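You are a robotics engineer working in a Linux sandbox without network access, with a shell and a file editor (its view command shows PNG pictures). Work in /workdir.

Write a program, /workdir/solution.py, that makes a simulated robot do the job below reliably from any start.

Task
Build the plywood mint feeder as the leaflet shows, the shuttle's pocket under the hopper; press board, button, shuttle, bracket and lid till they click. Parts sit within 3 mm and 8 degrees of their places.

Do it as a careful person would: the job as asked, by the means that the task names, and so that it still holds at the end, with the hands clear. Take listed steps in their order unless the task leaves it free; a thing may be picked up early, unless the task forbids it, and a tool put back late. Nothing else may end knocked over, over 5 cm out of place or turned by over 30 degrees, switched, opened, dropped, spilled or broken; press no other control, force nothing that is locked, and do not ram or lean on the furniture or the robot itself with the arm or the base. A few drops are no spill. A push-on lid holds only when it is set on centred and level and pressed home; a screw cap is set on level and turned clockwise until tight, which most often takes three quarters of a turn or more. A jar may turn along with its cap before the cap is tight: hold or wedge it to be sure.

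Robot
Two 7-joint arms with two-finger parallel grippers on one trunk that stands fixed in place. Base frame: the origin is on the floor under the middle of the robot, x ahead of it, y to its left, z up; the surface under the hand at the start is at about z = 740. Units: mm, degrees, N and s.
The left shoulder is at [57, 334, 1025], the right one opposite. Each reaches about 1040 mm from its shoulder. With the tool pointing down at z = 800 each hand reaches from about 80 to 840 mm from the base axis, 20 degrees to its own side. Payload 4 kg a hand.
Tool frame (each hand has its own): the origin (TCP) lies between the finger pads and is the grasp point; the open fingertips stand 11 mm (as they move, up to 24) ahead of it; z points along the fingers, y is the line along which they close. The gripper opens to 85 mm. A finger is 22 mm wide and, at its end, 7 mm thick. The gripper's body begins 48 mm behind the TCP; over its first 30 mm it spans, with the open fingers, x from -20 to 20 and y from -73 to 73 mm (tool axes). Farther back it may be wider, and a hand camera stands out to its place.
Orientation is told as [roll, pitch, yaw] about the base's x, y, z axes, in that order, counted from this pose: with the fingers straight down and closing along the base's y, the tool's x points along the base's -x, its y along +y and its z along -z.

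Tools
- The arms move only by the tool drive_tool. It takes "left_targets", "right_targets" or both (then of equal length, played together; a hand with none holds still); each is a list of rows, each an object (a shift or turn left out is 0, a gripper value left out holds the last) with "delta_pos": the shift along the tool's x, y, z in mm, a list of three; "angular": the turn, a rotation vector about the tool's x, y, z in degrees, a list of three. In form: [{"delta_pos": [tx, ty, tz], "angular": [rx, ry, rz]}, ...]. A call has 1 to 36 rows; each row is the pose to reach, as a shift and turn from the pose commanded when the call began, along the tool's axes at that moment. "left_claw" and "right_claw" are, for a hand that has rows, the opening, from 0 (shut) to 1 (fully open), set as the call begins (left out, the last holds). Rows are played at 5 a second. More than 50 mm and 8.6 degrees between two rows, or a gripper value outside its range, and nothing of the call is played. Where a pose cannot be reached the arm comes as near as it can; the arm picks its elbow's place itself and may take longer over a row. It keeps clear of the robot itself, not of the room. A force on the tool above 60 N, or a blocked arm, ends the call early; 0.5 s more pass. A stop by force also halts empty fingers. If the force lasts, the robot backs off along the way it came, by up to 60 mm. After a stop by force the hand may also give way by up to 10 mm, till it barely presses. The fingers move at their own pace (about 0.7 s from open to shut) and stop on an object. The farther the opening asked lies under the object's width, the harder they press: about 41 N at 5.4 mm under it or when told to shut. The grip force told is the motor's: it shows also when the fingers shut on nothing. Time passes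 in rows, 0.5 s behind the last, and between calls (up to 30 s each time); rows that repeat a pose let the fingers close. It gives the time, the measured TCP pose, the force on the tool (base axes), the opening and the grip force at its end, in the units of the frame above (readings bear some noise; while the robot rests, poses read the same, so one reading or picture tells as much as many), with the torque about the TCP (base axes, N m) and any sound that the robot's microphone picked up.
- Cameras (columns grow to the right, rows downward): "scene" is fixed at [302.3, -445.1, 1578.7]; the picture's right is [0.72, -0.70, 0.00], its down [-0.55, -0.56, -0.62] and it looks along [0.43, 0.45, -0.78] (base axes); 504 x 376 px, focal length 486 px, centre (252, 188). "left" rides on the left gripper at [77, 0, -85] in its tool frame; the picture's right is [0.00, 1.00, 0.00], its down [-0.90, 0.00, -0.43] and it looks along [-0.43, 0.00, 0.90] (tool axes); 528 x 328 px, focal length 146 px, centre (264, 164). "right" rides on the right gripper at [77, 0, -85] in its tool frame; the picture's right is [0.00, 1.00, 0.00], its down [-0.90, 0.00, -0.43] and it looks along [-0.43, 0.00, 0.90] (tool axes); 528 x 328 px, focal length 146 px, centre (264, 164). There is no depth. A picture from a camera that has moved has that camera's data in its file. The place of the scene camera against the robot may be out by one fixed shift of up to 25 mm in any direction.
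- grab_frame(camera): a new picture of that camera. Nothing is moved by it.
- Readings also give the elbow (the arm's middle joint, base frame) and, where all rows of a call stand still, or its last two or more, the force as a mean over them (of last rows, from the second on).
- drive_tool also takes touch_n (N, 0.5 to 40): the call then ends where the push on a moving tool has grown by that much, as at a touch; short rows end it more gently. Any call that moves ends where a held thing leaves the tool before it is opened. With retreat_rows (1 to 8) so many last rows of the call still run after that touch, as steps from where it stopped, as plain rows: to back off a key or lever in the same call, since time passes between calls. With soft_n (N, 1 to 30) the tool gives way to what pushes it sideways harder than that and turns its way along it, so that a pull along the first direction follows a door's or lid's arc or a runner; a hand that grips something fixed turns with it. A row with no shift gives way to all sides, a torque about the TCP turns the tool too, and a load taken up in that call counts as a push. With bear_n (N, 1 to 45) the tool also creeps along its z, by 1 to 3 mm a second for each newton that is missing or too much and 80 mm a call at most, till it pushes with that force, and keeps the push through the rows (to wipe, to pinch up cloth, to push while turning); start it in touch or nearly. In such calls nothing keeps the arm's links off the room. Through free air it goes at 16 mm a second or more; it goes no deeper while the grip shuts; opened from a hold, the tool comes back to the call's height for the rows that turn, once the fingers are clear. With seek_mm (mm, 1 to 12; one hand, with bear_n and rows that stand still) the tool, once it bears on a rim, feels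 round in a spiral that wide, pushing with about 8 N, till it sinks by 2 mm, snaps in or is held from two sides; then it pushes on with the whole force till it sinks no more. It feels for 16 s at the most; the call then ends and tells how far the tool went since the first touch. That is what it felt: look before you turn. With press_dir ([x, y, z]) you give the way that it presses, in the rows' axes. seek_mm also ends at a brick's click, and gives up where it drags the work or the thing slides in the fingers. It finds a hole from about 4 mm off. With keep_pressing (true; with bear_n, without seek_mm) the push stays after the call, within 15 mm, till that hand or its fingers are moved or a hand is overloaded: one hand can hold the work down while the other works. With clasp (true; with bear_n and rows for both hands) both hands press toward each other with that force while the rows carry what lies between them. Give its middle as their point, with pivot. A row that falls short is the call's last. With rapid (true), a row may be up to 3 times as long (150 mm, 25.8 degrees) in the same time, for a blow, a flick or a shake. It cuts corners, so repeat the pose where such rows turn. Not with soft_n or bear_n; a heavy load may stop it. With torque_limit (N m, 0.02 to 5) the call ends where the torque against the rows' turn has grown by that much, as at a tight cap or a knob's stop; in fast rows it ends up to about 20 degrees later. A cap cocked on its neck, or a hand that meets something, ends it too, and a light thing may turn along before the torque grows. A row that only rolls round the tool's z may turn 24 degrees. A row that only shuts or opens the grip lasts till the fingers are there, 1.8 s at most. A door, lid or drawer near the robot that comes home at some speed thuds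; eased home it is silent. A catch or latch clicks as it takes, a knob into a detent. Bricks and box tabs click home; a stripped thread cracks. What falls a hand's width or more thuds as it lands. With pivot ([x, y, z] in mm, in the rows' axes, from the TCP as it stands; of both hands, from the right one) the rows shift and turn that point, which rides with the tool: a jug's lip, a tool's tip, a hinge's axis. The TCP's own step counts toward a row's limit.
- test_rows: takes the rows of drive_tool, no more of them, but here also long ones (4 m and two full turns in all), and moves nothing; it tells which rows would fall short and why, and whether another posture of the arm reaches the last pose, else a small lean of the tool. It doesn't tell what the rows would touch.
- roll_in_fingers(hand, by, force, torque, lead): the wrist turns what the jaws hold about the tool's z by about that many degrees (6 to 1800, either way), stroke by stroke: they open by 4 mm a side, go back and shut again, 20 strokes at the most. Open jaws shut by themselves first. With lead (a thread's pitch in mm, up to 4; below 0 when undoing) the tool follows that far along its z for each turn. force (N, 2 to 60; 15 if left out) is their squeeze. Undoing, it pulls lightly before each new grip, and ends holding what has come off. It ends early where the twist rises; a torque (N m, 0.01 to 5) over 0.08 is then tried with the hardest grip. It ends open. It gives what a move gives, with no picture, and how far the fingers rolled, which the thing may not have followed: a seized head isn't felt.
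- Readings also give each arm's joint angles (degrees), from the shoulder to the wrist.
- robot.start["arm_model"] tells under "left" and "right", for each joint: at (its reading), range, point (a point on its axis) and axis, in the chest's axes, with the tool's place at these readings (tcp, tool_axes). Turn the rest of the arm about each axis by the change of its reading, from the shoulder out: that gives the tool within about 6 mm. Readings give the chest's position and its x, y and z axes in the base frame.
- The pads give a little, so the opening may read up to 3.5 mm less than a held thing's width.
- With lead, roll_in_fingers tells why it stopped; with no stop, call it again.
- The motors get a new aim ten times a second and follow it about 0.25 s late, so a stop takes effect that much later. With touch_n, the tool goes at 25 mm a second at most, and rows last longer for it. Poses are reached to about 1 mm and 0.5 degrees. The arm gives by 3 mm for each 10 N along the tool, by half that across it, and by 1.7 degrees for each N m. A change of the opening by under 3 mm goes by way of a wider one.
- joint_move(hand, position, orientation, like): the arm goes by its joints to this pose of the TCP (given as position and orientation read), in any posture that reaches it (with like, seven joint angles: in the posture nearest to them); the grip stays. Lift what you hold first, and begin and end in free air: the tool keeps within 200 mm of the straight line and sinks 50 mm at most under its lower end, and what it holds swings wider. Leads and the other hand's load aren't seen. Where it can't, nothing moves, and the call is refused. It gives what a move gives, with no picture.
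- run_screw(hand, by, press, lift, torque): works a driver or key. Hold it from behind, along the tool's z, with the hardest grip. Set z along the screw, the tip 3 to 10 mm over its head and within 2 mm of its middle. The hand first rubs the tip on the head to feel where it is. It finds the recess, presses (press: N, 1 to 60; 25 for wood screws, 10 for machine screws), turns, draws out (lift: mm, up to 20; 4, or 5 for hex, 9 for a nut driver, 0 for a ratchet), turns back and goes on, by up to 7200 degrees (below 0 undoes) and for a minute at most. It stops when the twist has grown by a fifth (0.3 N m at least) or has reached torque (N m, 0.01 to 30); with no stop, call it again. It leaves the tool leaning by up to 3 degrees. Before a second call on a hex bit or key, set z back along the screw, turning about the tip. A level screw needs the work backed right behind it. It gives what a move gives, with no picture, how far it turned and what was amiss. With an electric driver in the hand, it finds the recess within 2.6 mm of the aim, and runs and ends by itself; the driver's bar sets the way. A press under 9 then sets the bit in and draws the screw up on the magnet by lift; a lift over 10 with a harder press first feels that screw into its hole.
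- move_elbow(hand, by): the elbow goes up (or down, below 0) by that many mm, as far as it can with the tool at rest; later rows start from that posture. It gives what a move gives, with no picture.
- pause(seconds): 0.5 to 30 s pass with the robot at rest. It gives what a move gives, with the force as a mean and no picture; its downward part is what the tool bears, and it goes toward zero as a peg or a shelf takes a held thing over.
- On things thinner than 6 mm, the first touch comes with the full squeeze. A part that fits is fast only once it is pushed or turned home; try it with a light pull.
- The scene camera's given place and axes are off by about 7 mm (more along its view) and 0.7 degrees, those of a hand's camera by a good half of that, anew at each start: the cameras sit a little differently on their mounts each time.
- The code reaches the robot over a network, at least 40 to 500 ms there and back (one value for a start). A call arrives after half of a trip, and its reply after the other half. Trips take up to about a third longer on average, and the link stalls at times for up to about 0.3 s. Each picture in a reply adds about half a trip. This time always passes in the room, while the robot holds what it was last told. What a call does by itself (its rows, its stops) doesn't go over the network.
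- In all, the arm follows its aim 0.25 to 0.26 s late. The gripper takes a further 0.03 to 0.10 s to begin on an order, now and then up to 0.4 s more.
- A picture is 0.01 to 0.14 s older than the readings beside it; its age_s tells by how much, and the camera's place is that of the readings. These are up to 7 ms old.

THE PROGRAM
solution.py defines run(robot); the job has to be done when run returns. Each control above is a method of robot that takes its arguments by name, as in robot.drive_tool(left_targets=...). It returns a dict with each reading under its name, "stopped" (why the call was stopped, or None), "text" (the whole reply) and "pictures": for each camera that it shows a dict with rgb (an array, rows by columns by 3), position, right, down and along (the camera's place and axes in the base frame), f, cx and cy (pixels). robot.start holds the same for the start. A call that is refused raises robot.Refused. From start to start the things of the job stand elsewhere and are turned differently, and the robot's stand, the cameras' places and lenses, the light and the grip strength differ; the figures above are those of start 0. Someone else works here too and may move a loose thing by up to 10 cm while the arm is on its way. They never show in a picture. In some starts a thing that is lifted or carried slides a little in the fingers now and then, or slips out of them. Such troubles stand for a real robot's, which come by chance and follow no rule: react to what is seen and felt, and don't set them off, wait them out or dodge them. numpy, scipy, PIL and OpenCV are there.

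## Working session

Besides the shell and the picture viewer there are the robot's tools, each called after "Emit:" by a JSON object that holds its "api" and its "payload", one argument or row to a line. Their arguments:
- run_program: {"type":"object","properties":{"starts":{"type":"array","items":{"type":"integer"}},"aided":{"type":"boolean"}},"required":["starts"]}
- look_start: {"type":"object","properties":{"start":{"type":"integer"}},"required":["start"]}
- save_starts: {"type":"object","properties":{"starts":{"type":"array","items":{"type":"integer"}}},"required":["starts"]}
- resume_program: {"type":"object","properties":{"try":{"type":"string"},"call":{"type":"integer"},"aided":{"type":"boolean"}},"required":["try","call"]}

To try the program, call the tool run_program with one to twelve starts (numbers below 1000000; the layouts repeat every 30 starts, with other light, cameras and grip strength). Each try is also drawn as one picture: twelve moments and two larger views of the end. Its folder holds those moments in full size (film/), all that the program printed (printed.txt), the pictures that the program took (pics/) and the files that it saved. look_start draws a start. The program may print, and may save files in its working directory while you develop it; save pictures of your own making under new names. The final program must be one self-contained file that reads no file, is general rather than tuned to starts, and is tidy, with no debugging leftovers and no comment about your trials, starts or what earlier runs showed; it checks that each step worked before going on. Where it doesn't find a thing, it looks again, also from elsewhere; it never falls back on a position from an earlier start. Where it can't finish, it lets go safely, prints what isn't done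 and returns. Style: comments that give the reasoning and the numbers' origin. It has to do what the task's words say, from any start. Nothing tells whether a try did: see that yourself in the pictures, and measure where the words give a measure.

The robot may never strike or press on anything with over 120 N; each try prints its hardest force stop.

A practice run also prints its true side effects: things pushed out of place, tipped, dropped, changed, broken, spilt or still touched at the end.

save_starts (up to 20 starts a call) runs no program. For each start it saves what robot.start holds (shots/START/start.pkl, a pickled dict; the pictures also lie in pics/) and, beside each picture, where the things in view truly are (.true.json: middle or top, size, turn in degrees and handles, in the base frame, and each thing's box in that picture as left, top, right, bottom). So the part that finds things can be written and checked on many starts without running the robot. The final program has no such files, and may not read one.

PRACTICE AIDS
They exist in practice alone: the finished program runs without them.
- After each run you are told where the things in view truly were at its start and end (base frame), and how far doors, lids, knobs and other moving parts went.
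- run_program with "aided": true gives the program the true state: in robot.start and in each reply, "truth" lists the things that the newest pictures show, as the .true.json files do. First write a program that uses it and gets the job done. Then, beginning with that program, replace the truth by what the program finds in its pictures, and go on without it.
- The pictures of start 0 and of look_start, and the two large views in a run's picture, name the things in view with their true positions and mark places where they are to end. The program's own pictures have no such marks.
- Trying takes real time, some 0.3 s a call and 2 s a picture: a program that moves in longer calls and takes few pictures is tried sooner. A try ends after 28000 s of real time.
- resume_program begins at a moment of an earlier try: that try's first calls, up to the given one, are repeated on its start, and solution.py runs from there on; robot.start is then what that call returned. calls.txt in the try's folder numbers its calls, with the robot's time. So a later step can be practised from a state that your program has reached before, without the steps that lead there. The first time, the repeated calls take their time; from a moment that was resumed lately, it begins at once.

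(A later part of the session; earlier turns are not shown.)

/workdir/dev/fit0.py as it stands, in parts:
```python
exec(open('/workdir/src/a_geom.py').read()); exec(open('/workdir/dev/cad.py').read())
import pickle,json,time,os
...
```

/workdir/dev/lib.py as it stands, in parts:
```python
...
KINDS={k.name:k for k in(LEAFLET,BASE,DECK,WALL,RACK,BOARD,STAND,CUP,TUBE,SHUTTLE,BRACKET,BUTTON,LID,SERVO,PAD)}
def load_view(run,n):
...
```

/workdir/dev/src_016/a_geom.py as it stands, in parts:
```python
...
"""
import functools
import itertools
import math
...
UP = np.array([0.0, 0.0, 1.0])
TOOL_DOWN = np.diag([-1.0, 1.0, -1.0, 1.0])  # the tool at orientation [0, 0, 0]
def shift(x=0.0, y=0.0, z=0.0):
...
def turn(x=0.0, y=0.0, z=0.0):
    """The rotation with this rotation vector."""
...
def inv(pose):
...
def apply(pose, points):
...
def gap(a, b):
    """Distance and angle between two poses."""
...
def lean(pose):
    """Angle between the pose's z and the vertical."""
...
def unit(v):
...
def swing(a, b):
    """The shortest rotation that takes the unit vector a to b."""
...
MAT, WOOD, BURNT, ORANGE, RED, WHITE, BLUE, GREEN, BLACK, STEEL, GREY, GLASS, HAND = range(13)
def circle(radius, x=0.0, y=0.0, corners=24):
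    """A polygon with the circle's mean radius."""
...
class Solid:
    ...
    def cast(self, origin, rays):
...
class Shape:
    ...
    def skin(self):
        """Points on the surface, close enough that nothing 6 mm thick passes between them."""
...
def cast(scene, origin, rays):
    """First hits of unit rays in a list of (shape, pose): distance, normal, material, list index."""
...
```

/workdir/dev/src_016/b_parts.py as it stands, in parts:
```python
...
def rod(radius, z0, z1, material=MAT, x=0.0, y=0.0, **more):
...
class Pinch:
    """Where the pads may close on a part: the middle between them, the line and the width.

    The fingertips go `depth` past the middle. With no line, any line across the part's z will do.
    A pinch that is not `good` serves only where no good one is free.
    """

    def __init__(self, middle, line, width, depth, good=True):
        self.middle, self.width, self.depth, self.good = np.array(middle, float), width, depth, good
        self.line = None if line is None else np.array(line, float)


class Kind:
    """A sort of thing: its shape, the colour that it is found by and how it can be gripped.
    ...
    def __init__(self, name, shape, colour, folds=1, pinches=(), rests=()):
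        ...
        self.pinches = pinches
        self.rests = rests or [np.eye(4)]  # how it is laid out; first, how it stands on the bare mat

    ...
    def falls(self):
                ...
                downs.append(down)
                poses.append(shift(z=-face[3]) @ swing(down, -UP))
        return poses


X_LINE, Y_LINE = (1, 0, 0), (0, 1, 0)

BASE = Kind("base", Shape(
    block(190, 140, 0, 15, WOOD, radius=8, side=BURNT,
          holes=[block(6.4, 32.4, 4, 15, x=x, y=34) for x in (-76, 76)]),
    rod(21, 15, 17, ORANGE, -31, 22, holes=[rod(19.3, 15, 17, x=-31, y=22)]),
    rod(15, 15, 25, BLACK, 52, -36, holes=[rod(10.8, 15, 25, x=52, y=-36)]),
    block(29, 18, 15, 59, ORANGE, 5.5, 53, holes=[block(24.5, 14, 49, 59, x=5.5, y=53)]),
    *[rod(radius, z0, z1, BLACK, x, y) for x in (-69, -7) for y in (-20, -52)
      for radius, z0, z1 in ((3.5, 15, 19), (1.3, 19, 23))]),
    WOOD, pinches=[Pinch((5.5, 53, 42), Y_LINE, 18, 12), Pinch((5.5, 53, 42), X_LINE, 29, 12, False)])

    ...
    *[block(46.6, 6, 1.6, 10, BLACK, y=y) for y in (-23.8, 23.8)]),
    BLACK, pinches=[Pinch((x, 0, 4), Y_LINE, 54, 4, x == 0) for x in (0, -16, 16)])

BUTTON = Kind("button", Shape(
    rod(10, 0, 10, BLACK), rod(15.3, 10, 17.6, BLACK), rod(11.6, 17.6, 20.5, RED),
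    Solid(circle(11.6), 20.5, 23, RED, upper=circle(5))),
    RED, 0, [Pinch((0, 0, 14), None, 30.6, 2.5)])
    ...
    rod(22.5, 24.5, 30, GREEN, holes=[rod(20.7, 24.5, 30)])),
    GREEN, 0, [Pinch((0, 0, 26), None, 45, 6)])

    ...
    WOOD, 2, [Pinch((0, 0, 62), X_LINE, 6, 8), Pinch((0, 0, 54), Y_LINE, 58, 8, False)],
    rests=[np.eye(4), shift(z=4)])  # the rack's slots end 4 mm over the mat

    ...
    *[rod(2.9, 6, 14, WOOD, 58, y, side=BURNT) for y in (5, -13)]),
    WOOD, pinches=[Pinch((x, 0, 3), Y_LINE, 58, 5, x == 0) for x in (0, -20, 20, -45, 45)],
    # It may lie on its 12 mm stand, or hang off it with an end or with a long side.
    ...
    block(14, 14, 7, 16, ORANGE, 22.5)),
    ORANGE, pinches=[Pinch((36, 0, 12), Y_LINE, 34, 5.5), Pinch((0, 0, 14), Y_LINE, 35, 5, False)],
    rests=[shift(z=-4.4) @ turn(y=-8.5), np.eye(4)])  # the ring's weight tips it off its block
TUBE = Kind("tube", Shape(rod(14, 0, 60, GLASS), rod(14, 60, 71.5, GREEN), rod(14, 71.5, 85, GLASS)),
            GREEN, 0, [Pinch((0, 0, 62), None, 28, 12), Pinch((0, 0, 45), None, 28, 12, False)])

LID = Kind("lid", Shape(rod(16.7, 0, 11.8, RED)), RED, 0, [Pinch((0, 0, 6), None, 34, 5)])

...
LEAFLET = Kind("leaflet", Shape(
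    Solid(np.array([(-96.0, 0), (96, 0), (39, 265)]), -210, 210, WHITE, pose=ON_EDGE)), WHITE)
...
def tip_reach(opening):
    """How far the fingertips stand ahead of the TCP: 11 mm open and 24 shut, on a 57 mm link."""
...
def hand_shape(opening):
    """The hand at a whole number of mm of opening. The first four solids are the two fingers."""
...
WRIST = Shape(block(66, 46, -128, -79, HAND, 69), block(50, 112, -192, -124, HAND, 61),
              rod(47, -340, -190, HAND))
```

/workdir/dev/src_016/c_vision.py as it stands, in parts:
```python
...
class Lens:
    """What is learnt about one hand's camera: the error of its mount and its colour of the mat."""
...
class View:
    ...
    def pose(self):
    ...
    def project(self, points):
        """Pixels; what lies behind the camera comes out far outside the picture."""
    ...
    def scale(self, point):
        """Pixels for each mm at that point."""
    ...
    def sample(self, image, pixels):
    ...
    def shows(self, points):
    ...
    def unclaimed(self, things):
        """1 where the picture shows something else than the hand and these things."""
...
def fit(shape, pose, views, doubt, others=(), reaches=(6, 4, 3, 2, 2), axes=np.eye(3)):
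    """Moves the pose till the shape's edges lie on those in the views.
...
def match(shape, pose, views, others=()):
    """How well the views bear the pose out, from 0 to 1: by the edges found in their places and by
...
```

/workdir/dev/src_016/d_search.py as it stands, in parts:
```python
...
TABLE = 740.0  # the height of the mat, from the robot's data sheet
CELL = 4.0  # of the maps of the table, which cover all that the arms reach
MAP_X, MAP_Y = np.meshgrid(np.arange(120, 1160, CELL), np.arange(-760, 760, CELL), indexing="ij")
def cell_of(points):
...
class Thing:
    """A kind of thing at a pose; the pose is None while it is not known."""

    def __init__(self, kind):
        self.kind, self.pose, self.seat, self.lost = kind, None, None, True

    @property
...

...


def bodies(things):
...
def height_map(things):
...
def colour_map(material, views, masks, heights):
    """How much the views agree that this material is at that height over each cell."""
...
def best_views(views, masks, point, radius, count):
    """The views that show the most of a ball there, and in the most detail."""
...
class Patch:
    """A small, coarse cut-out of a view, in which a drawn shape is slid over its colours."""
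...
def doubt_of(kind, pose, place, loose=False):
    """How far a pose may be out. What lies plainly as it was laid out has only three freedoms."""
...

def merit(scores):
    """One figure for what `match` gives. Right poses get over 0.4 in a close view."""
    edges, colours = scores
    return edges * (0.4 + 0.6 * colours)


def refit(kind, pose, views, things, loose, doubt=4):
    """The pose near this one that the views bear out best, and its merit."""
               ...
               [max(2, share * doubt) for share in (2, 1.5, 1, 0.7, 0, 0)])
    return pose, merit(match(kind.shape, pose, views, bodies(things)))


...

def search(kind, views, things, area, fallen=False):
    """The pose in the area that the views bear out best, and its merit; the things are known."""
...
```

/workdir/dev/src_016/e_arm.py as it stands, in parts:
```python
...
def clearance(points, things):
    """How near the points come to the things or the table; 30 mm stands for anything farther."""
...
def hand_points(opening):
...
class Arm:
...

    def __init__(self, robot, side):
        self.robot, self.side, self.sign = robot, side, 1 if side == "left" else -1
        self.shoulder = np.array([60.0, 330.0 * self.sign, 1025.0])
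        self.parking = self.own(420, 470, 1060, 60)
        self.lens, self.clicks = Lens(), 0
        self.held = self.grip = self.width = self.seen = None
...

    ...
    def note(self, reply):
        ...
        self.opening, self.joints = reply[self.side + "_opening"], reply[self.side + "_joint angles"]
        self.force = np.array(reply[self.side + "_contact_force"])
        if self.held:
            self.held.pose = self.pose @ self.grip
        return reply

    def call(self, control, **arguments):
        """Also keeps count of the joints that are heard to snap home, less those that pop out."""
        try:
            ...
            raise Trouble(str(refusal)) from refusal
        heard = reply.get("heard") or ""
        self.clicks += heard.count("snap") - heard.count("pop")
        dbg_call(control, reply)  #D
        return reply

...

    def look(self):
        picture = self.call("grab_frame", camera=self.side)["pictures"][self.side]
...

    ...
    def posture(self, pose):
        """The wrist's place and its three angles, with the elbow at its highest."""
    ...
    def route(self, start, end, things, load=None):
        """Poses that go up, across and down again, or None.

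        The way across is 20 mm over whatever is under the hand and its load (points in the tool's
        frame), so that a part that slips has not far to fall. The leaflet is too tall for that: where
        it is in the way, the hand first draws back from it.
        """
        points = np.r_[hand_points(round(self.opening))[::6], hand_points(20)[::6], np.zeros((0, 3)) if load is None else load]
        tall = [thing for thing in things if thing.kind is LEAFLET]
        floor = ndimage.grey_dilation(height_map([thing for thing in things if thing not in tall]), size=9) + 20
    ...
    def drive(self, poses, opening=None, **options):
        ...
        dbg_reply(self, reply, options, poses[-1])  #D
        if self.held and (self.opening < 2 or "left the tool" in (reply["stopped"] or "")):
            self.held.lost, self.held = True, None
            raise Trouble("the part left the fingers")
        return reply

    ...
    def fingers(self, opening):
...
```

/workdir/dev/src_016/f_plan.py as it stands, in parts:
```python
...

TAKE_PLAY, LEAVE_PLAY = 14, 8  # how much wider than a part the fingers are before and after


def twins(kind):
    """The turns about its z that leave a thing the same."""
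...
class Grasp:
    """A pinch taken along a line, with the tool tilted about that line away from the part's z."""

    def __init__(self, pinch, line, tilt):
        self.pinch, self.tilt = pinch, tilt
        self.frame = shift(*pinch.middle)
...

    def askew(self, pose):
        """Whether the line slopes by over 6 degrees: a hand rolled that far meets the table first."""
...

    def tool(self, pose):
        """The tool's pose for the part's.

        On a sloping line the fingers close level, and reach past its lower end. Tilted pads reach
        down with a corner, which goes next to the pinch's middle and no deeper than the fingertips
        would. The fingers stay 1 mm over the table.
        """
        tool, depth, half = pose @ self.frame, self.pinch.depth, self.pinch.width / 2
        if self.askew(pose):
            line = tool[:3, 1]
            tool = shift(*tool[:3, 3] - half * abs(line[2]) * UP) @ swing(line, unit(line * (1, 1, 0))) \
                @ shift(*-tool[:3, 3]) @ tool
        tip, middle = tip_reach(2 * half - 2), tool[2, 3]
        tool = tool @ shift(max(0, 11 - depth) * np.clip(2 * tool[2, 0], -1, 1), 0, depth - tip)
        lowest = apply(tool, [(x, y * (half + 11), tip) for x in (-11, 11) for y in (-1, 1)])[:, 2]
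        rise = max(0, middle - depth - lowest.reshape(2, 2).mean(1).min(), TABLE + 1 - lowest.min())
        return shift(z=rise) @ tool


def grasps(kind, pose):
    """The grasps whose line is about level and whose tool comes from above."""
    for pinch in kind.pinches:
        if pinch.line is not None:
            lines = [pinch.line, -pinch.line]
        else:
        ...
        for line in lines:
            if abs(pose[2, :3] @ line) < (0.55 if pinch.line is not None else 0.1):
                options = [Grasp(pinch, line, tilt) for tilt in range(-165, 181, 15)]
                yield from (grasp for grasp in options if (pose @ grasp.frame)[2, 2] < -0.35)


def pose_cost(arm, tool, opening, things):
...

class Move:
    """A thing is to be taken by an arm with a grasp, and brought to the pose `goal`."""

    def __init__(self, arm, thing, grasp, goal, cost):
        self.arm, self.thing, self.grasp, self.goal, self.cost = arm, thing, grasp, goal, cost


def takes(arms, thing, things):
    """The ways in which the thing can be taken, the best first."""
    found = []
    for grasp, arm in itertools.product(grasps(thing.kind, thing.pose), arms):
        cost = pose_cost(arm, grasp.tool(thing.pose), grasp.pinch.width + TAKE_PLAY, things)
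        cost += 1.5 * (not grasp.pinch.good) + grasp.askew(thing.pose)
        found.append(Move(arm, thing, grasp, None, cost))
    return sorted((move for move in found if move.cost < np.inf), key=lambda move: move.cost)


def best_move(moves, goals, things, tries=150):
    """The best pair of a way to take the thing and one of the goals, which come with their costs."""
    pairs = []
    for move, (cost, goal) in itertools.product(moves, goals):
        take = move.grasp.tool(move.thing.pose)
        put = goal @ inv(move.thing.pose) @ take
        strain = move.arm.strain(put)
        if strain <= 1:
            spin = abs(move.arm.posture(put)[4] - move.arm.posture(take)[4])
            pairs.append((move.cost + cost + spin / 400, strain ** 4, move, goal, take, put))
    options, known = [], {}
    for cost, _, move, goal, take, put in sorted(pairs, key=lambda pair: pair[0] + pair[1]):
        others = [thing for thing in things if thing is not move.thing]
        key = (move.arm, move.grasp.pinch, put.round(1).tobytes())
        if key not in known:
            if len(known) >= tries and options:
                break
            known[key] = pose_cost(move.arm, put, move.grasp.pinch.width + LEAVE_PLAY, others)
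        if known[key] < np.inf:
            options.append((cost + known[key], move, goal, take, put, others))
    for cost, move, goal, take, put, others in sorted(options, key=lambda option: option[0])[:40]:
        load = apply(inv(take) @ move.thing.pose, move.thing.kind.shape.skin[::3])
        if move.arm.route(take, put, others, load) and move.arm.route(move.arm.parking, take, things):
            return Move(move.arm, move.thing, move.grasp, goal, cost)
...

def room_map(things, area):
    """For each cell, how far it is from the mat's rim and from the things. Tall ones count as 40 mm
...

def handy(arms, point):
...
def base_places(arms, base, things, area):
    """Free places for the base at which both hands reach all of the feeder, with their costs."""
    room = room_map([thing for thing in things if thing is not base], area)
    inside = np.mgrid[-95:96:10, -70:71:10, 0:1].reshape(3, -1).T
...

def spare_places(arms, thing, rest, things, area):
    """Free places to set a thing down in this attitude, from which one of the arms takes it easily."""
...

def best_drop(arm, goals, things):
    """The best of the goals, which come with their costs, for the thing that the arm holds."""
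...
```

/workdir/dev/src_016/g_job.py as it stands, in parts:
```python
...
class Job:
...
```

View /tmp/a.png

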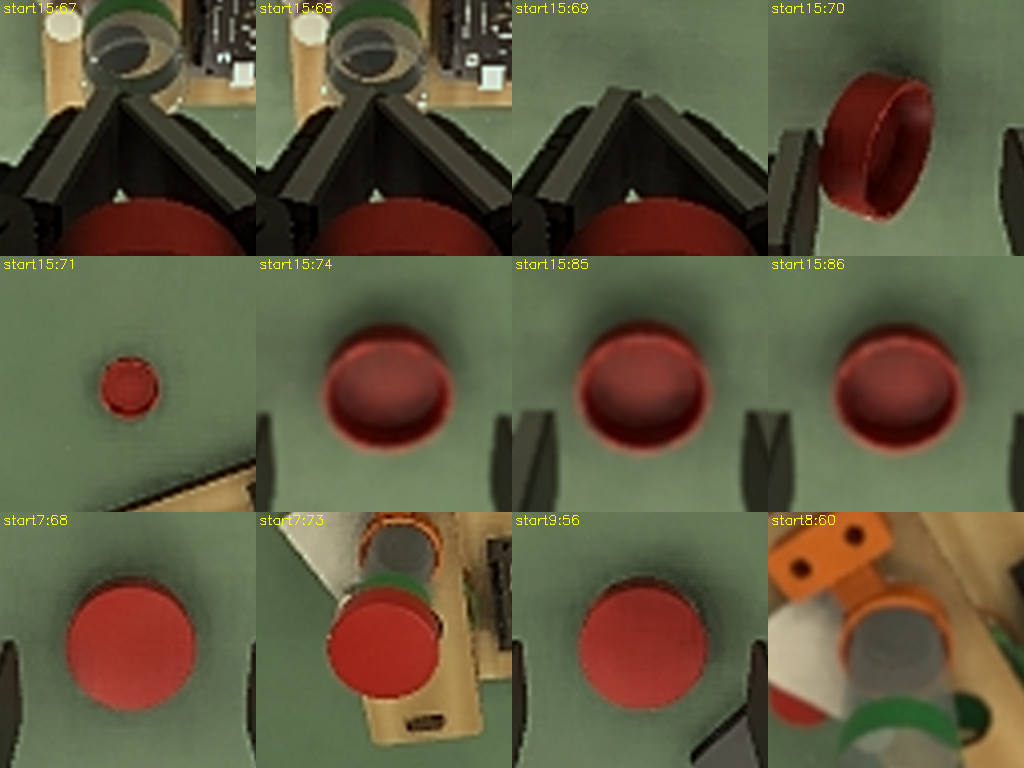

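```bash
cd /workdir && cat > dev/l2.py <<'EOF'
exec(open('/workdir/dev/lib.py').read())
import re
def ratio(v,pose):
    ring=np.concatenate([np.c_[circle(r),np.full(24,11.8)] for r in (5,9,12.5)])
    P=apply(pose,ring); ok=v.shows(P)
    if ok.mean()<.9: return None
    red=v.sample(v.rgb[...,0],v.project(P)[None])[0]
    return np.percentile(red,8)/np.percentile(red,85)
for d in sorted(glob.glob('/workdir/runs/01[56]_start*')):
    run=d.split('/')[-1]; out=[]
    txt=open(d+'/log.txt').read()
    for m in re.finditer(r'(confirm|find again) lid[^\n]*\n((?:\(v\d+\))+)',txt):
        for n in map(int,re.findall(r'\d+',m.group(2))):
            v=load_view(run,n)
            if not len(v.poses): continue
            r=ratio(v,v.poses[0]); t=[t['tilt'] for t in v.truth or [] if t['name']=='hopper lid']
            if r: out.append(f"{n}:{r:.2f}@{np.linalg.norm(v.pose[:3,3]-v.poses[0][:3,3]):.0f}t{t[0] if t else '?'}")
    print(run,' '.join(out))
EOF
python3 dev/l2.py
```

```text
015_start0 
015_start1 
015_start2 
015_start3 
015_start4 
015_start5 
016_start11 59:0.90@165t0
016_start12 60:0.79@165t0
016_start13 68:0.72@154t0
016_start14 
016_start15 59:0.92@161t0 70:0.48@157t121 71:0.83@347t180 72:0.75@343t180 73:0.85@342t180 74:0.43@163t180 85:0.38@156t180 86:0.44@160t180 98:0.72@180t179 99:0.54@177t179 100:0.53@180t179 101:0.39@164t179 112:0.47@159t180 113:0.47@161t180 124:0.44@163t180 125:0.45@159t180 127:0.89@359t180 128:0.80@333t180 129:0.77@360t180 130:0.43@160t180 141:0.45@162t180 142:0.46@160t180 153:0.44@162t180 154:0.45@160t180 165:0.44@160t180 166:0.44@161t180 177:0.46@163t180 178:0.45@161t180
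016_start16 75:0.84@169t0
016_start17 
016_start18 
016_start6 66:0.85@163t0
016_start7 68:0.96@162t0 73:0.97@185t1 74:0.97@171t1 75:0.96@184t1
016_start8 63:0.94@156t0
016_start9 56:0.84@164t0
```

```bash
cd /workdir && grep -h "grip taken \(cup\|tube\|lid\|button\)" runs/016_start*/log.txt | sed 's/.*grip taken \([a-z]*\) o \([0-9.]*\).*/\1 \2/' | sort | awk '{a[$1]=a[$1]" "$2} END{for(k in a) print k, a[k]}'
cat > dev/sl2.py <<'EOF'
exec(open('/workdir/dev/lib.py').read())
import re
rows=[]
for d in sorted(glob.glob('/workdir/runs/016_start*')):
    run=d.split('/')[-1]; txt=open(d+'/log.txt').read(); first=False
    for m in re.finditer(r'grip (taken|hover) (\w+) o [^\n]*<T \[([^\]]*)\][^\n]*\n\(v(\d+)\)',txt):
        tag,name,T,n=m.groups(); T=np.array(T.split(),float); n=int(n)
        if tag=='taken': first=True; T0=T; m0=float(m.group(0).split()[6]); continue
        if not first: continue
        first=False
        v=load_view(run,n); k=KINDS[name]; P=v.poses[0]
        others=[t.body for t in v.things if not(t.kind is k and t.seat is None and np.linalg.norm(t.pose[:3,3]-P[:3,3])<15)]
        R=v.tool[:3,:3]
        b=merit(match(k.shape,P,[v],others))
        Z=fit(k.shape,P,[v],(0,0,3,0,0,0),others,(8,6,4,3,2,2),R); z=merit(match(k.shape,Z,[v],others))
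        S=[merit(match(k.shape,shift(*R[:,2]*dz)@P,[v],others)) for dz in (-4,4,8)]
        G=fit(k.shape,P,[v],(3,0,2,0,5,0),others,(8,6,4,3,2,2),R); g=merit(match(k.shape,G,[v],others))
        rows.append((run,n,name,T-T0,m0,b,z,((Z-P)[:3,3]@R)[2],g,S))
for r in rows:
    if abs(r[3][2])>1.8 or r[6]-r[5]>0.04 or r[8]-r[5]>0.14 or r[5]<0.3 or max(r[9])>r[5]: print(r[0],r[1],r[2],r[3].round(1),'taken %.2f now %.2f z %.2f dz %.1f gen %.2f'%r[4:9],np.round(r[9],2))
print(len(rows))
EOF
OMP_NUM_THREADS=1 python3 dev/sl2.py
```

```text
lid  31.8 31.8 31.8 32.1 32.1 32.7 32.8 33.0 33.1 33.1 33.2 33.2 33.3 33.3 33.3 33.4 33.4 33.7 33.8
tube  26.7 26.8 27.1 27.1 27.3 27.7 27.8 27.8 27.9 28.0 28.1
cup  43.5 43.7 44.0 44.0 44.2 44.4 44.4 44.5 44.5 44.5 44.5 44.6
button  30.5 30.5 30.6 30.6 30.7 30.7 30.8 30.8 30.8 30.8 30.8 31.1 31.2
016_start11 46 shuttle [ 0.7 -0.2 -0.8] taken 0.00 now 0.28 z 0.34 dz 0.7 gen 0.36 [0.15 0.09 0.06]
016_start12 27 servo [-0.3 -0.2 -0.3] taken 0.27 now 0.25 z 0.29 dz -0.7 gen 0.30 [0.11 0.05 0.08]
016_start13 22 cup [ 0.2  0.  -0.3] taken 0.45 now 0.32 z 0.33 dz 0.3 gen 0.47 [0.16 0.09 0.06]
016_start13 27 servo [0.2 0.  3. ] taken 0.43 now 0.17 z 0.31 dz 2.9 gen 0.35 [0.11 0.26 0.18]
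016_start13 50 deck [ 0.   0.  -0.4] taken 0.83 now 0.76 z 0.84 dz 0.8 gen 0.85 [0.3  0.32 0.13]
016_start13 55 shuttle [-0.1 -0.2 -0.3] taken 0.26 now 0.07 z 0.10 dz -0.5 gen 0.22 [0.06 0.   0.05]
016_start13 70 lid [0.2 0.1 0.3] taken 0.64 now 0.59 z 0.61 dz 0.3 gen 0.75 [0.1  0.04 0.09]
016_start14 13 cup [ 0.8 -2.4 -3.3] taken 0.37 now 0.09 z 0.24 dz -2.9 gen 0.28 [0.22 0.11 0.09]
016_start14 18 servo [0.7 0.3 0.2] taken 0.49 now 0.16 z 0.19 dz -2.0 gen 0.21 [0.14 0.09 0.06]
016_start14 28 wall [-4.6 -1.4 17. ] taken 0.63 now 0.29 z 0.26 dz 4.8 gen 0.42 [0.31 0.28 0.28]
016_start14 35 wall [-0.1  0.3 -0.6] taken 0.89 now 0.67 z 0.80 dz 1.1 gen 0.85 [0.18 0.34 0.13]
016_start14 60 wall [-0.4 -0.6  4.3] taken 0.76 now 0.16 z 0.82 dz 3.2 gen 0.85 [0.05 0.65 0.05]
016_start14 88 tube [ 0.1 -0.2  0.3] taken 0.62 now 0.29 z 0.29 dz 0.0 gen 0.29 [0.02 0.02 0.07]
016_start15 18 servo [ 0.  -0.9  0.7] taken 0.38 now 0.15 z 0.17 dz -2.4 gen 0.22 [0.15 0.1  0.06]
016_start15 33 wall [0.4 1.8 0.4] taken 0.86 now 0.66 z 0.84 dz 1.2 gen 0.88 [0.18 0.42 0.16]
016_start15 61 lid [ -1.7   1.  -44.3] taken 0.75 now 0.06 z 0.05 dz -0.9 gen 0.07 [0.08 0.06 0.09]
016_start15 88 lid [ 0.2 -0.6 -0.2] taken 0.35 now 0.38 z 0.39 dz -0.3 gen 0.52 [0.04 0.08 0.08]
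016_start15 132 lid [0.  0.6 0.9] taken 0.34 now 0.34 z 0.37 dz 0.6 gen 0.51 [0.01 0.1  0.08]
016_start16 29 cup [-0.2  0.2 -0.7] taken 0.45 now 0.27 z 0.29 dz -0.3 gen 0.26 [0.15 0.06 0.13]
016_start16 38 servo [-1.4  0.2  0.1] taken 0.38 now 0.20 z 0.22 dz 0.5 gen 0.23 [0.15 0.21 0.18]
016_start16 57 deck [-0.4  0.1 -0.8] taken 0.72 now 0.63 z 0.75 dz 1.4 gen 0.80 [0.16 0.41 0.1 ]
016_start16 62 shuttle [ 0.5 -0.5 -0.3] taken 0.45 now 0.22 z 0.24 dz -0.6 gen 0.33 [0.18 0.15 0.05]
016_start16 77 lid [-0.5  0.4 -0.2] taken 0.57 now 0.53 z 0.54 dz 0.2 gen 0.69 [0.12 0.01 0.06]
016_start17 12 board [-0.5 -0.1  3.4] taken 0.68 now 0.31 z 0.46 dz 2.2 gen 0.64 [0.13 0.45 0.31]
016_start17 18 button [-0.6  0.4  0. ] taken 0.60 now 0.33 z 0.44 dz -1.6 gen 0.56 [0.22 0.2  0.28]
016_start18 18 servo [ 0.4 -0.5 -0.8] taken 0.46 now 0.22 z 0.22 dz 0.4 gen 0.29 [0.07 0.17 0.1 ]
016_start6 46 shuttle [-0.8 -0.6 -0.3] taken 0.53 now 0.18 z 0.18 dz 0.4 gen 0.20 [0.15 0.1  0.13]
016_start6 60 tube [0.2 0.1 0.2] taken 0.60 now 0.23 z 0.24 dz -0.3 gen 0.26 [0.02 0.05 0.04]
016_start7 23 wall [-0.3 -0.1  3.2] taken 0.81 now 0.68 z 0.78 dz 3.1 gen 0.79 [0.6  0.76 0.64]
016_start7 35 wall [-0.8 -0.3 -0.3] taken 0.75 now 0.63 z 0.63 dz -0.1 gen 0.77 [0.43 0.49 0.47]
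016_start7 62 tube [-1.6  0.1  3. ] taken 0.65 now 0.17 z 0.30 dz 1.5 gen 0.35 [0.04 0.06 0.09]
016_start7 70 lid [ 0.4 -0.3  0. ] taken 0.71 now 0.62 z 0.67 dz -0.5 gen 0.81 [0.19 0.02 0.14]
016_start8 31 wall [ 0.2 -0.2 -0.5] taken 0.71 now 0.60 z 0.64 dz -1.2 gen 0.70 [0.53 0.53 0.44]
016_start8 65 lid [-0.6  0.2  0.3] taken 0.47 now 0.56 z 0.56 dz 0.3 gen 0.81 [0.06 0.07 0.03]
016_start9 22 servo [-0.7 -0.1  0.5] taken 0.60 now 0.42 z 0.51 dz -1.1 gen 0.53 [0.16 0.19 0.16]
016_start9 42 shuttle [-0.6 -0.4  0.1] taken 0.63 now 0.16 z 0.24 dz -2.4 gen 0.27 [0.19 0.14 0.12]
152
```

```bash
cd /workdir && python3 - <<'EOF'
def sub(path, old, new, count=1):
    s = open(path).read()
    assert s.count(old) >= 1, (path, old)
    assert count != 1 or s.count(old) == 1, (path, old, s.count(old))
    open(path, 'w').write(s.replace(old, new))

A, B, D, E = 'src/a_geom.py', 'src/b_parts.py', 'src/d_search.py', 'src/e_arm.py'
sub(A, "import functools\n", "import collections\nimport contextlib\nimport functools\n")

# ---- parts
sub(B, '''    The fingertips go `depth` past the middle. With no line, any line across the part's z will do.
    A pinch that is not `good` serves only where no good one is free.
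    """

    def __init__(self, middle, line, width, depth, good=True):
        self.middle, self.width, self.depth, self.good = np.array(middle, float), width, depth, good
        self.line = None if line is None else np.array(line, float)
''', '''    The fingertips go `depth` past the middle. With no line, any line across the part's z will do.
    A pinch that is not `good` serves only where no good one is free. A `thin` wall is squeezed with
    about half of the full force.
    """

    def __init__(self, middle, line, width, depth, good=True, thin=False):
        self.middle, self.width, self.depth = np.array(middle, float), width, depth
        self.line = None if line is None else np.array(line, float)
        self.good, self.thin = good, thin
''')
sub(B, '''                poses.append(shift(z=-face[3]) @ swing(down, -UP))
        return poses
''', '''                poses.append(shift(z=-face[3]) @ swing(down, -UP))
        return poses

    @functools.cached_property
    def leans(self):
        """Attitudes all round, some 30 degrees apart, for a thing that has fallen against another."""
        spins = range(0, 360 // self.folds if self.folds else 1, 45)
        return [self.grounded(turn(y=angle) @ turn(z=spin))
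                for angle in (25, 50, 75, 105, 130, 155) for spin in spins]

    def grounded(self, pose):
        """That attitude, with the middle over the origin and the lowest point at z = 0."""
        lowest = apply(pose, self.shape.corners)[:, 2].min()
        return shift(*-apply(pose, self.shape.centre)[:2], -lowest) @ pose
''')
sub(B, '''    BLACK, pinches=[Pinch((x, 0, 4), Y_LINE, 54, 4, x == 0) for x in (0, -16, 16)])''',
       '''    BLACK, pinches=[*[Pinch((x, 0, 4), Y_LINE, 54, 4, x == 0) for x in (0, -16, 16)],
                    *[Pinch((0, y, 7), X_LINE, 46.6, 3.5, False) for y in (-23.8, 23.8)]])''')
sub(B, "[Pinch((0, 0, 26), None, 45, 6)]", "[Pinch((0, 0, 26), None, 44.7, 6, thin=True)]")
sub(B, '''    rests=[np.eye(4), shift(z=4)])  # the rack's slots end 4 mm over the mat''',
       '''    # It can't stand on its tab, but does in the rack, whose slots end 4 mm over the mat.
    rests=[shift(z=3) @ turn(y=90), shift(z=4)])''')
sub(B, '''    WOOD, pinches=[Pinch((x, 0, 3), Y_LINE, 58, 5, x == 0) for x in (0, -20, 20, -45, 45)],''',
       '''    WOOD, pinches=[*[Pinch((x, 0, 3), Y_LINE, 58, 5, x == 0) for x in (0, -20, 20, -45, 45)],
                   Pinch((58, 5, 11), None, 5.8, 3, False)],''')
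sub(B, "Pinch((0, 0, 14), Y_LINE, 35, 5, False)]", "Pinch((0, 0, 14), None, 35, 5, False)]")
sub(B, '''GREEN, 0, [Pinch((0, 0, 62), None, 28, 12), Pinch((0, 0, 45), None, 28, 12, False)])''',
       '''GREEN, 0, [Pinch((0, 0, z), None, 28, 12, z == 62, thin=True) for z in (62, 45)])''')
sub(B, '''LID = Kind("lid", Shape(rod(16.7, 0, 11.8, RED)), RED, 0, [Pinch((0, 0, 6), None, 34, 5)])''',
       '''LID = Kind("lid", Shape(rod(16.7, 0, 11.8, RED)), RED, 0, [Pinch((0, 0, 6), None, 33.5, 5, thin=True)])''')
sub(B, "# how it is laid out; first, how it stands on the bare mat", "# as it is laid out; first, as on the bare mat")

# ---- search
sub(D, '''    """A kind of thing at a pose; the pose is None while it is not known."""

    def __init__(self, kind):
        self.kind, self.pose, self.seat, self.lost = kind, None, None, True
''', '''    """A kind of thing at a pose. While it is `lost`, the pose is only where it was last, if anywhere.

    `seat` is its pose in the base's frame once it is built in. One that has `strayed` may have tumbled.
    """

    def __init__(self, kind, pose=None):
        self.kind, self.pose, self.seat = kind, pose, None
        self.lost, self.strayed = pose is None, False
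''')
sub(D, '''def merit(scores):
    """One figure for what `match` gives. Right poses get over 0.4 in a close view."""
    edges, colours = scores
    return edges * (0.4 + 0.6 * colours)
''', '''def merit(kind, pose, views, things):
    """One figure for what `match` gives. Right poses get over 0.4 in a close view. Only about two
    thirds of the clear tube's edges ever show, which is made up for."""
    edges, colours = match(kind.shape, pose, views, bodies(things))
    return edges * (0.4 + 0.6 * colours) * (1.5 if kind is TUBE else 1)
''')
sub(D, '''    return pose, merit(match(kind.shape, pose, views, bodies(things)))
''', '''    return pose, merit(kind, pose, views, things)


def flipped(kind, pose, axis):
    """The pose after a half turn about the thing's own x, y or z axis."""
    return pose @ shift(*kind.shape.centre) @ turn(*180 * np.eye(3)[axis]) @ shift(*-kind.shape.centre)


def lid_way_up(pose, view):
    """The lid's outline is the same upside down. Its top is evenly red, with the darkest spots at
    over 0.7 of the brightest; on its hollow side the inner wall brings that under 0.5."""
    top = apply(inv(pose), view.pose[:3, 3])[2] > LID.shape.centre[2]
    spots = np.concatenate([circle(radius) for radius in (5, 9, 12.5)])
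    spots = apply(pose, np.c_[spots, np.full(len(spots), LID.shape.high[2] * top)])
    dark, bright = np.percentile(view.sample(view.rgb[..., 0], view.project(spots)[None]), [8, 85])
    return flipped(LID, pose, 0) if (dark < 0.6 * bright) == top else pose
''')
s = open(D).read()
i = s.index("def search(")
s = s[:i] + '''def seeds(kind, views, masks, area, ground, fallen):
    """The cells over which the views show the most of the thing's colour."""
    shape = kind.shape
    marks = [(kind.colour, next(solid.centre[2] for solid in shape.solids if kind.colour in solid.materials))]
    if fallen:  # it lies low then, and the button may show nothing but its black back
        marks += [(kind.colour, 6.0)] + [(BLACK, 10.0)] * (kind is BUTTON)
    signs = np.max([ndimage.gaussian_filter(colour_map(colour, views, masks, ground + level) * area,
                                            min(0.35 * shape.radius, 50) / CELL) for colour, level in marks], axis=0)
    peaks = np.argwhere((signs == ndimage.maximum_filter(signs, size=5)) & (signs > max(0.25 * signs.max(), 0.01)))
    return sorted(map(tuple, peaks), key=lambda cell: -signs[cell])[:4]


def guesses_at(kind, rest, foot, views, masks):
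    """For each heading of the thing in that attitude: how well its colours fit near the foot, and where."""
    shape = kind.shape
    span = np.linspace(-1, 1, 21) * max(14, 0.5 * shape.radius)
    slides = np.stack(np.meshgrid(span, span, [0.0]), -1).reshape(-1, 3)
    middle = foot + apply(rest, shape.centre) * UP
    patches = [Patch(views[k], masks[k], middle, kind, slides) for k in best_views(views, masks, middle, shape.radius, 4)]
    level = lean(rest) < 1 or lean(rest) > 179
    for yaw in range(0, 360 if not level else 360 // kind.folds if kind.folds else 1, 12) if patches else ():
        pose = turn(z=yaw) @ rest
        pose = shift(*middle - apply(pose, shape.centre)) @ pose
        scores, areas = zip(*[patch.score(pose) for patch in patches])
        scores = np.sum(scores, axis=0) / (sum(areas) + 10)
        yield scores.max(), shift(*slides[scores.argmax()]) @ pose


def search(kind, views, things, area, falls=None):
    """The pose in the area that the views bear out best, and its merit; the things are known.

    The thing is taken to lie as it was laid out, or else in one of the attitudes `falls`, on the mat
    or on top of other things.
    """
    shape, fallen = kind.shape, falls is not None
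    masks = [view.unclaimed(things) for view in views]
    ground = ndimage.grey_opening(height_map(things), size=5) if fallen else np.full(MAP_X.shape, TABLE)
    guesses = []
    for cell in seeds(kind, views, masks, area, ground, fallen):
        for height, rest in itertools.product({TABLE, round(ground[cell])}, falls if fallen else kind.rests):
            guesses += guesses_at(kind, rest, np.array([MAP_X[cell], MAP_Y[cell], height]), views, masks)
    tried, best = [], (None, 0.0)
    for score, pose in sorted(guesses, key=lambda guess: -guess[0]):
        if len(tried) == (10 if fallen else 5) or score < 0.02:
            break
        if any(gap(pose, other)[0] < 0.4 * shape.radius and gap(pose, other)[1] < 18 for other in tried):
            continue
        tried.append(pose)
        middle = apply(pose, shape.centre)
        near = [views[k] for k in best_views(views, masks, middle, shape.radius, 6)]
        if near:
            wide = max(3.0, min(9.0, 0.12 * shape.radius * near[0].scale(middle)))
            pose = fit(shape, pose, near, doubt_of(kind, pose, 6, fallen), bodies(things),
                       (wide, wide, 0.7 * wide, 3, 2, 2))
            best = max(best, (pose, merit(kind, pose, near, things)), key=lambda pair: pair[1])
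    return best


def search_fallen(kind, views, things, area, best):
    """Improves on the best (pose, merit) so far, for a thing that may have fallen.

    A pose with more freedom always fits a little better, so each kind of pose has to beat the plainer
    ones by a margin: lying on a face, then leaning anyhow. At the end the thing's two ends, which may
    look alike from afar, are tried both ways.
    """
    for falls, enough in ((kind.rests + kind.falls, 0.6), (kind.leans, 0.5)):
        if best[1] < enough:
            pose, worth = search(kind, views, things, area, falls)
            if worth > best[1] + 0.08:
                best = pose, worth
    if best[0] is None or lean(best[0]) < 12:
        return best
    masks = [view.unclaimed(things) for view in views]
    near = [views[k] for k in best_views(views, masks, apply(best[0], kind.shape.centre), kind.shape.radius, 6)]
    poses = [best[0]] + [flipped(kind, best[0], axis) for axis in range(3)]
    return max((refit(kind, pose, near, things, True, 3) for pose in poses), key=lambda pair: pair[1])


def laid_flat(kind, pose):
    """A pose that is within 8 degrees and 4 mm of lying on the mat is taken to lie there exactly."""
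    middle = apply(pose, kind.shape.centre)
    for rest, twin in itertools.product([kind.rests[0], *kind.falls], twins(kind, 5)):
        upward = apply(pose, (rest @ twin)[2, :3]) - pose[:3, 3]
        if upward[2] > math.cos(math.radians(8)):
            flat = shift(*middle[:2], TABLE) @ kind.grounded(swing(upward, UP) @ pose)
            if abs(apply(flat, kind.shape.centre)[2] - middle[2]) < 4 and abs(upward[2]) >= best_upward(kind, pose):
                return flat
    return pose
'''
open(D, 'w').write(s)
EOF
```

```text
(no output)
```

```bash
cd /workdir && cat > dev/edit.py <<'EOF'
def sub(path, old, new, count=1):
    s = open(path).read()
    assert s.count(old) >= 1, (path, old)
    assert count != 1 or s.count(old) == 1, (path, old, s.count(old))
    open(path, 'w').write(s.replace(old, new))
def cut(path, first, last, new):
    """replaces from `first` up to (not including) `last`; last=None: to the end"""
    s = open(path).read(); i = s.index(first); j = len(s) if last is None else s.index(last, i + 1)
    open(path, 'w').write(s[:i] + new + s[j:])
A, B, C, D, E, F, G = ['/workdir/src/%s.py' % n for n in ('a_geom', 'b_parts', 'c_vision', 'd_search', 'e_arm', 'f_plan', 'g_job')]
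EOF
python3 - <<'EOF'
exec(open('/workdir/dev/edit.py').read())
cut(D, "def laid_flat(", None, '''def bottom_of(kind, pose):
    return apply(pose, kind.shape.corners)[:, 2].min()


def on_mat(kind, pose):
    """Heights are only seen to about 2 mm: what comes that near to the mat is taken to touch it."""
    rise = bottom_of(kind, pose) - TABLE
    return shift(z=-rise) @ pose if rise < 2.5 else pose
''')

# ---- arm
sub(E, '''    def __init__(self, robot, side):
        self.robot, self.side, self.sign = robot, side, 1 if side == "left" else -1''',
'''    def __init__(self, robot, side, sounds):
        self.robot, self.side, self.sign = robot, side, 1 if side == "left" else -1''')
sub(E, "self.lens, self.clicks = Lens(), 0", "self.lens, self.sounds = Lens(), sounds")
sub(E, '''        """Also keeps count of the joints that are heard to snap home, less those that pop out."""''',
       '''        """Also counts the joints that are heard to snap home or to pop out."""''')
sub(E, '''        heard = reply.get("heard") or ""
        self.clicks += heard.count("snap") - heard.count("pop")
''', '''        for sound in ("snap", "pop"):
            self.sounds[sound] += (reply.get("heard") or "").count(sound)
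''')
sub(E, '''    def look(self):''', '''    def obstacle(self, pose):
        """The hand at that pose, as a thing for the other hand and camera to reckon with."""
        return Thing(Kind("hand", Shape(*hand_shape(min(round(self.opening) + 8, 85)).solids, *WRIST.solids), HAND), pose)

    def look(self):''')
sub(E, '''        frame), so that a part that slips has not far to fall. The leaflet is too tall for that: where
        it is in the way, the hand first draws back from it.''',
'''        frame), so that a part that slips has not far to fall. The leaflet and the other hand are too
        tall for that: where they are in the way, the hand first draws back from them.''')
sub(E, "tall = [thing for thing in things if thing.kind is LEAFLET]", "tall = [thing for thing in things if thing.kind is LEAFLET or thing.kind.colour == HAND]")
sub(E, '''        if self.held and (self.opening < 2 or "left the tool" in (reply["stopped"] or "")):
            self.held.lost, self.held = True, None
''', '''        if self.held and (not self.grips or "left the tool" in (reply["stopped"] or "")):
            self.held.lost, self.held = True, None
''')
sub(E, '''        self.force = np.array(reply[self.side + "_contact_force"])
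''', '''        self.force = np.array(reply[self.side + "_contact_force"])
        self.grips = self.opening > 2 and reply[self.side + "_finger_force"] > 3
''')

# ---- plans
cut(F, "    def tool(self, pose):", "def grasps(", '''    def tool(self, pose):
        """The tool's pose for the part's.

        On a sloping line the fingers close level, and reach past its lower end. Tilted pads reach
        down with a corner, which goes next to the pinch's middle and no deeper than the fingertips
        would. The fingers end 1 mm over the part's lowest point, so as not to catch what it lies on.
        """
        tool, depth, half = pose @ self.frame, self.pinch.depth, self.pinch.width / 2
        if self.askew(pose):
            line = tool[:3, 1]
            tool = shift(*tool[:3, 3] - half * abs(line[2]) * UP) @ swing(line, unit(line * (1, 1, 0))) \\
                @ shift(*-tool[:3, 3]) @ tool
        tip, middle = tip_reach(2 * half - 2), tool[2, 3]
        tool = tool @ shift(max(0, 11 - depth) * np.clip(2 * tool[2, 0], -1, 1), 0, depth - tip)
        lowest = apply(tool, [(x, y * (half + 11), tip) for x in (-11, 11) for y in (-1, 1)])[:, 2]
        floor = max(TABLE, bottom_of(self.kind, pose)) + 1
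        return shift(z=max(0, middle - depth - lowest.reshape(2, 2).mean(1).min(), floor - lowest.min())) @ tool

    def rest(self, angle):
        """The part's attitude when it is turned about the line till it is that far from upright."""
        return self.kind.grounded(turn(*-math.copysign(angle, self.tilt) * self.frame[:3, 1]))


''')
sub(F, '''    def __init__(self, pinch, line, tilt):
        self.pinch, self.tilt = pinch, tilt''', '''    def __init__(self, kind, pinch, line, tilt):
        self.kind, self.pinch, self.tilt = kind, pinch, tilt''')
sub(F, "(0.55 if pinch.line is not None else 0.1):", "(0.55 if pinch.line is not None else 0.16):")
sub(F, "Grasp(pinch, line, tilt) for", "Grasp(kind, pinch, line, tilt) for")
cut(F, "class Move:", "def room_map(", '''class Move:
    """A thing is to be taken by an arm with a grasp, and brought to the pose `goal`."""

    def __init__(self, arm, thing, grasp, cost, goal=None):
        self.arm, self.thing, self.grasp, self.cost, self.goal = arm, thing, grasp, cost, goal
        self.take = grasp.tool(thing.pose)

    @property
    def manner(self):
        """Moves that are alike in this would go wrong alike."""
        return self.arm, self.grasp.pinch, *np.round(1.4 * self.take[:3, :3]).ravel()


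def takes(arms, thing, things, failures):
    """The ways in which the thing can be taken, the best first.

    The shutting fingers must meet nothing else. It counts against a way if it has failed before, or if
    the camera won't see the thing for others in front of it.
    """
    found, others = [], [other for other in things if other is not thing]
    for grasp, arm in itertools.product(grasps(thing.kind, thing.pose), arms):
        move, width = Move(arm, thing, grasp, 0), grasp.pinch.width
        cost = pose_cost(arm, move.take, width + TAKE_PLAY, things)
        if cost < np.inf and clearance(apply(move.take, hand_points(round(width))), others) > 0:
            eye = (move.take @ arm.mount)[:3, 3] + 35 * UP
            sight = thing.middle - eye
            hidden = cast(bodies(others), eye, unit(sight)[None])[0][0] < np.linalg.norm(sight) - 10
            move.cost = cost + 3 * (not grasp.pinch.good) + grasp.askew(thing.pose) + 1.5 * hidden \\
                + 2 * failures[move.manner]
            found.append(move)
    return sorted(found, key=lambda move: move.cost)


def best_move(moves, goals_for, things):
    """The best of the ways to take a thing, with the best of its goals, which come with their costs."""
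    pairs = []
    for move in moves:
        arm, held = move.arm, inv(move.thing.pose) @ move.take
        seventh = arm.posture(move.take)[4]
        for cost, goal in goals_for(move):
            put = goal @ held
            strain = arm.strain(put) if put[2, 2] < -0.3 else np.inf
            if strain <= 1:
                pairs.append((move.cost + cost + abs(arm.posture(put)[4] - seventh) / 400, strain ** 4, move, goal, put))
    options, known = [], {}
    for cost, _, move, goal, put in sorted(pairs, key=lambda pair: pair[0] + pair[1]):
        others = [thing for thing in things if thing is not move.thing]
        key = (move.arm, move.grasp.pinch, put.round(1).tobytes())
        if key not in known:
            if len(known) >= (150 if options else 1500):
                break
            known[key] = pose_cost(move.arm, put, move.grasp.pinch.width + LEAVE_PLAY, others)
        if known[key] < np.inf:
            options.append((cost + known[key], move, goal, put, others))
    for cost, move, goal, put, others in sorted(options, key=lambda option: option[0])[:40]:
        load = apply(inv(move.take) @ move.thing.pose, move.thing.kind.shape.skin[::3])
        if move.arm.route(move.take, put, others, load) and move.arm.route(move.arm.parking, move.take, things):
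            return Move(move.arm, move.thing, move.grasp, cost, goal)
    return None


''')
sub(F, "room = room_map([thing for thing in things if thing is not base], area)", "room = room_map([thing for thing in things if thing is not base and thing.seat is None], area)")
cut(F, "def spare_places(", "def best_drop(", '''def spare_places(arms, thing, size, things, area):
    """Places with that much room all round, which one of the arms reaches easily, with their costs."""
    room = room_map([other for other in things if other is not thing], area)
    spots = []
    for x, y in itertools.product(range(300, 761, 20), range(-500, 501, 20)):
        point = np.array([x, y, TABLE + 60])
        free = room[cell_of(point)] - size
        strain = min(handy([arm], point) for arm in arms) if free > 12 else np.inf
        if strain < 0.93:
            spots.append((strain ** 6 + 30 / min(free, 60) + np.linalg.norm(point - thing.middle) / 400, point))
    chosen = []
    for cost, point in sorted(spots, key=lambda spot: spot[0]):
        if len(chosen) < 14 and all(np.linalg.norm(point - other) > 70 for _, other in chosen):
            chosen.append((cost, point))
    return [(cost, shift(*point[:2], TABLE) @ turn(z=yaw)) for cost, point in chosen for yaw in range(0, 360, 30)]


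def room_needed(kind, rest):
    """How far a thing in that attitude reaches from its middle, also if it should topple."""
    corners = apply(kind.grounded(rest), kind.shape.corners)
    return max(np.linalg.norm(corners[:, :2], axis=1).max(), 0 if rest is kind.rests[0] else corners[:, 2].max())


''')
s = open(F).read()
s += '''

def brace_pose(arm, point, things):
    """A pose at which the arm's shut fingertips are on that point, with the hand leaning out of the
    way, best to its own side; or None. It is reached along the fingers."""
    options = []
    for yaw, tilt, roll in itertools.product(range(0, 360, 15), (45, 60), range(0, 360, 90)):
        tool = turn(z=yaw) @ turn(y=tilt) @ TOOL_DOWN @ turn(z=roll)
        corners = apply(tool, hand_shape(0).corners)
        tool = shift(*point - corners[corners[:, 2] < corners[:, 2].min() + 0.5].mean(0)) @ tool
        way = [shift(z=8) @ tool @ shift(z=-back) for back in (0, 30, 60, BRACE_RUN)]
        strain = max(map(arm.strain, way))
        room = min(clearance(apply(pose, hand_points(0)), things) for pose in way) if strain < 1 else 0
        if room > 4:
            options.append((strain ** 4 + 8 / room + arm.sign * tool[1, 2], tool, way[-1]))
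    for _, tool, start in sorted(options, key=lambda option: option[0])[:10]:
        if arm.route(arm.pose, start, things):
            return tool
    return None
'''
open(F, 'w').write(s)
sub(F, "TAKE_PLAY, LEAVE_PLAY = 14, 8  # how much wider than a part the fingers are before and after\n",
 "TAKE_PLAY, LEAVE_PLAY = 14, 8  # how much wider than a part the fingers are before and after\nBRACE_RUN = 110  # from how far back a bracing hand comes in\n")
EOF
```

```text
(no output)
```

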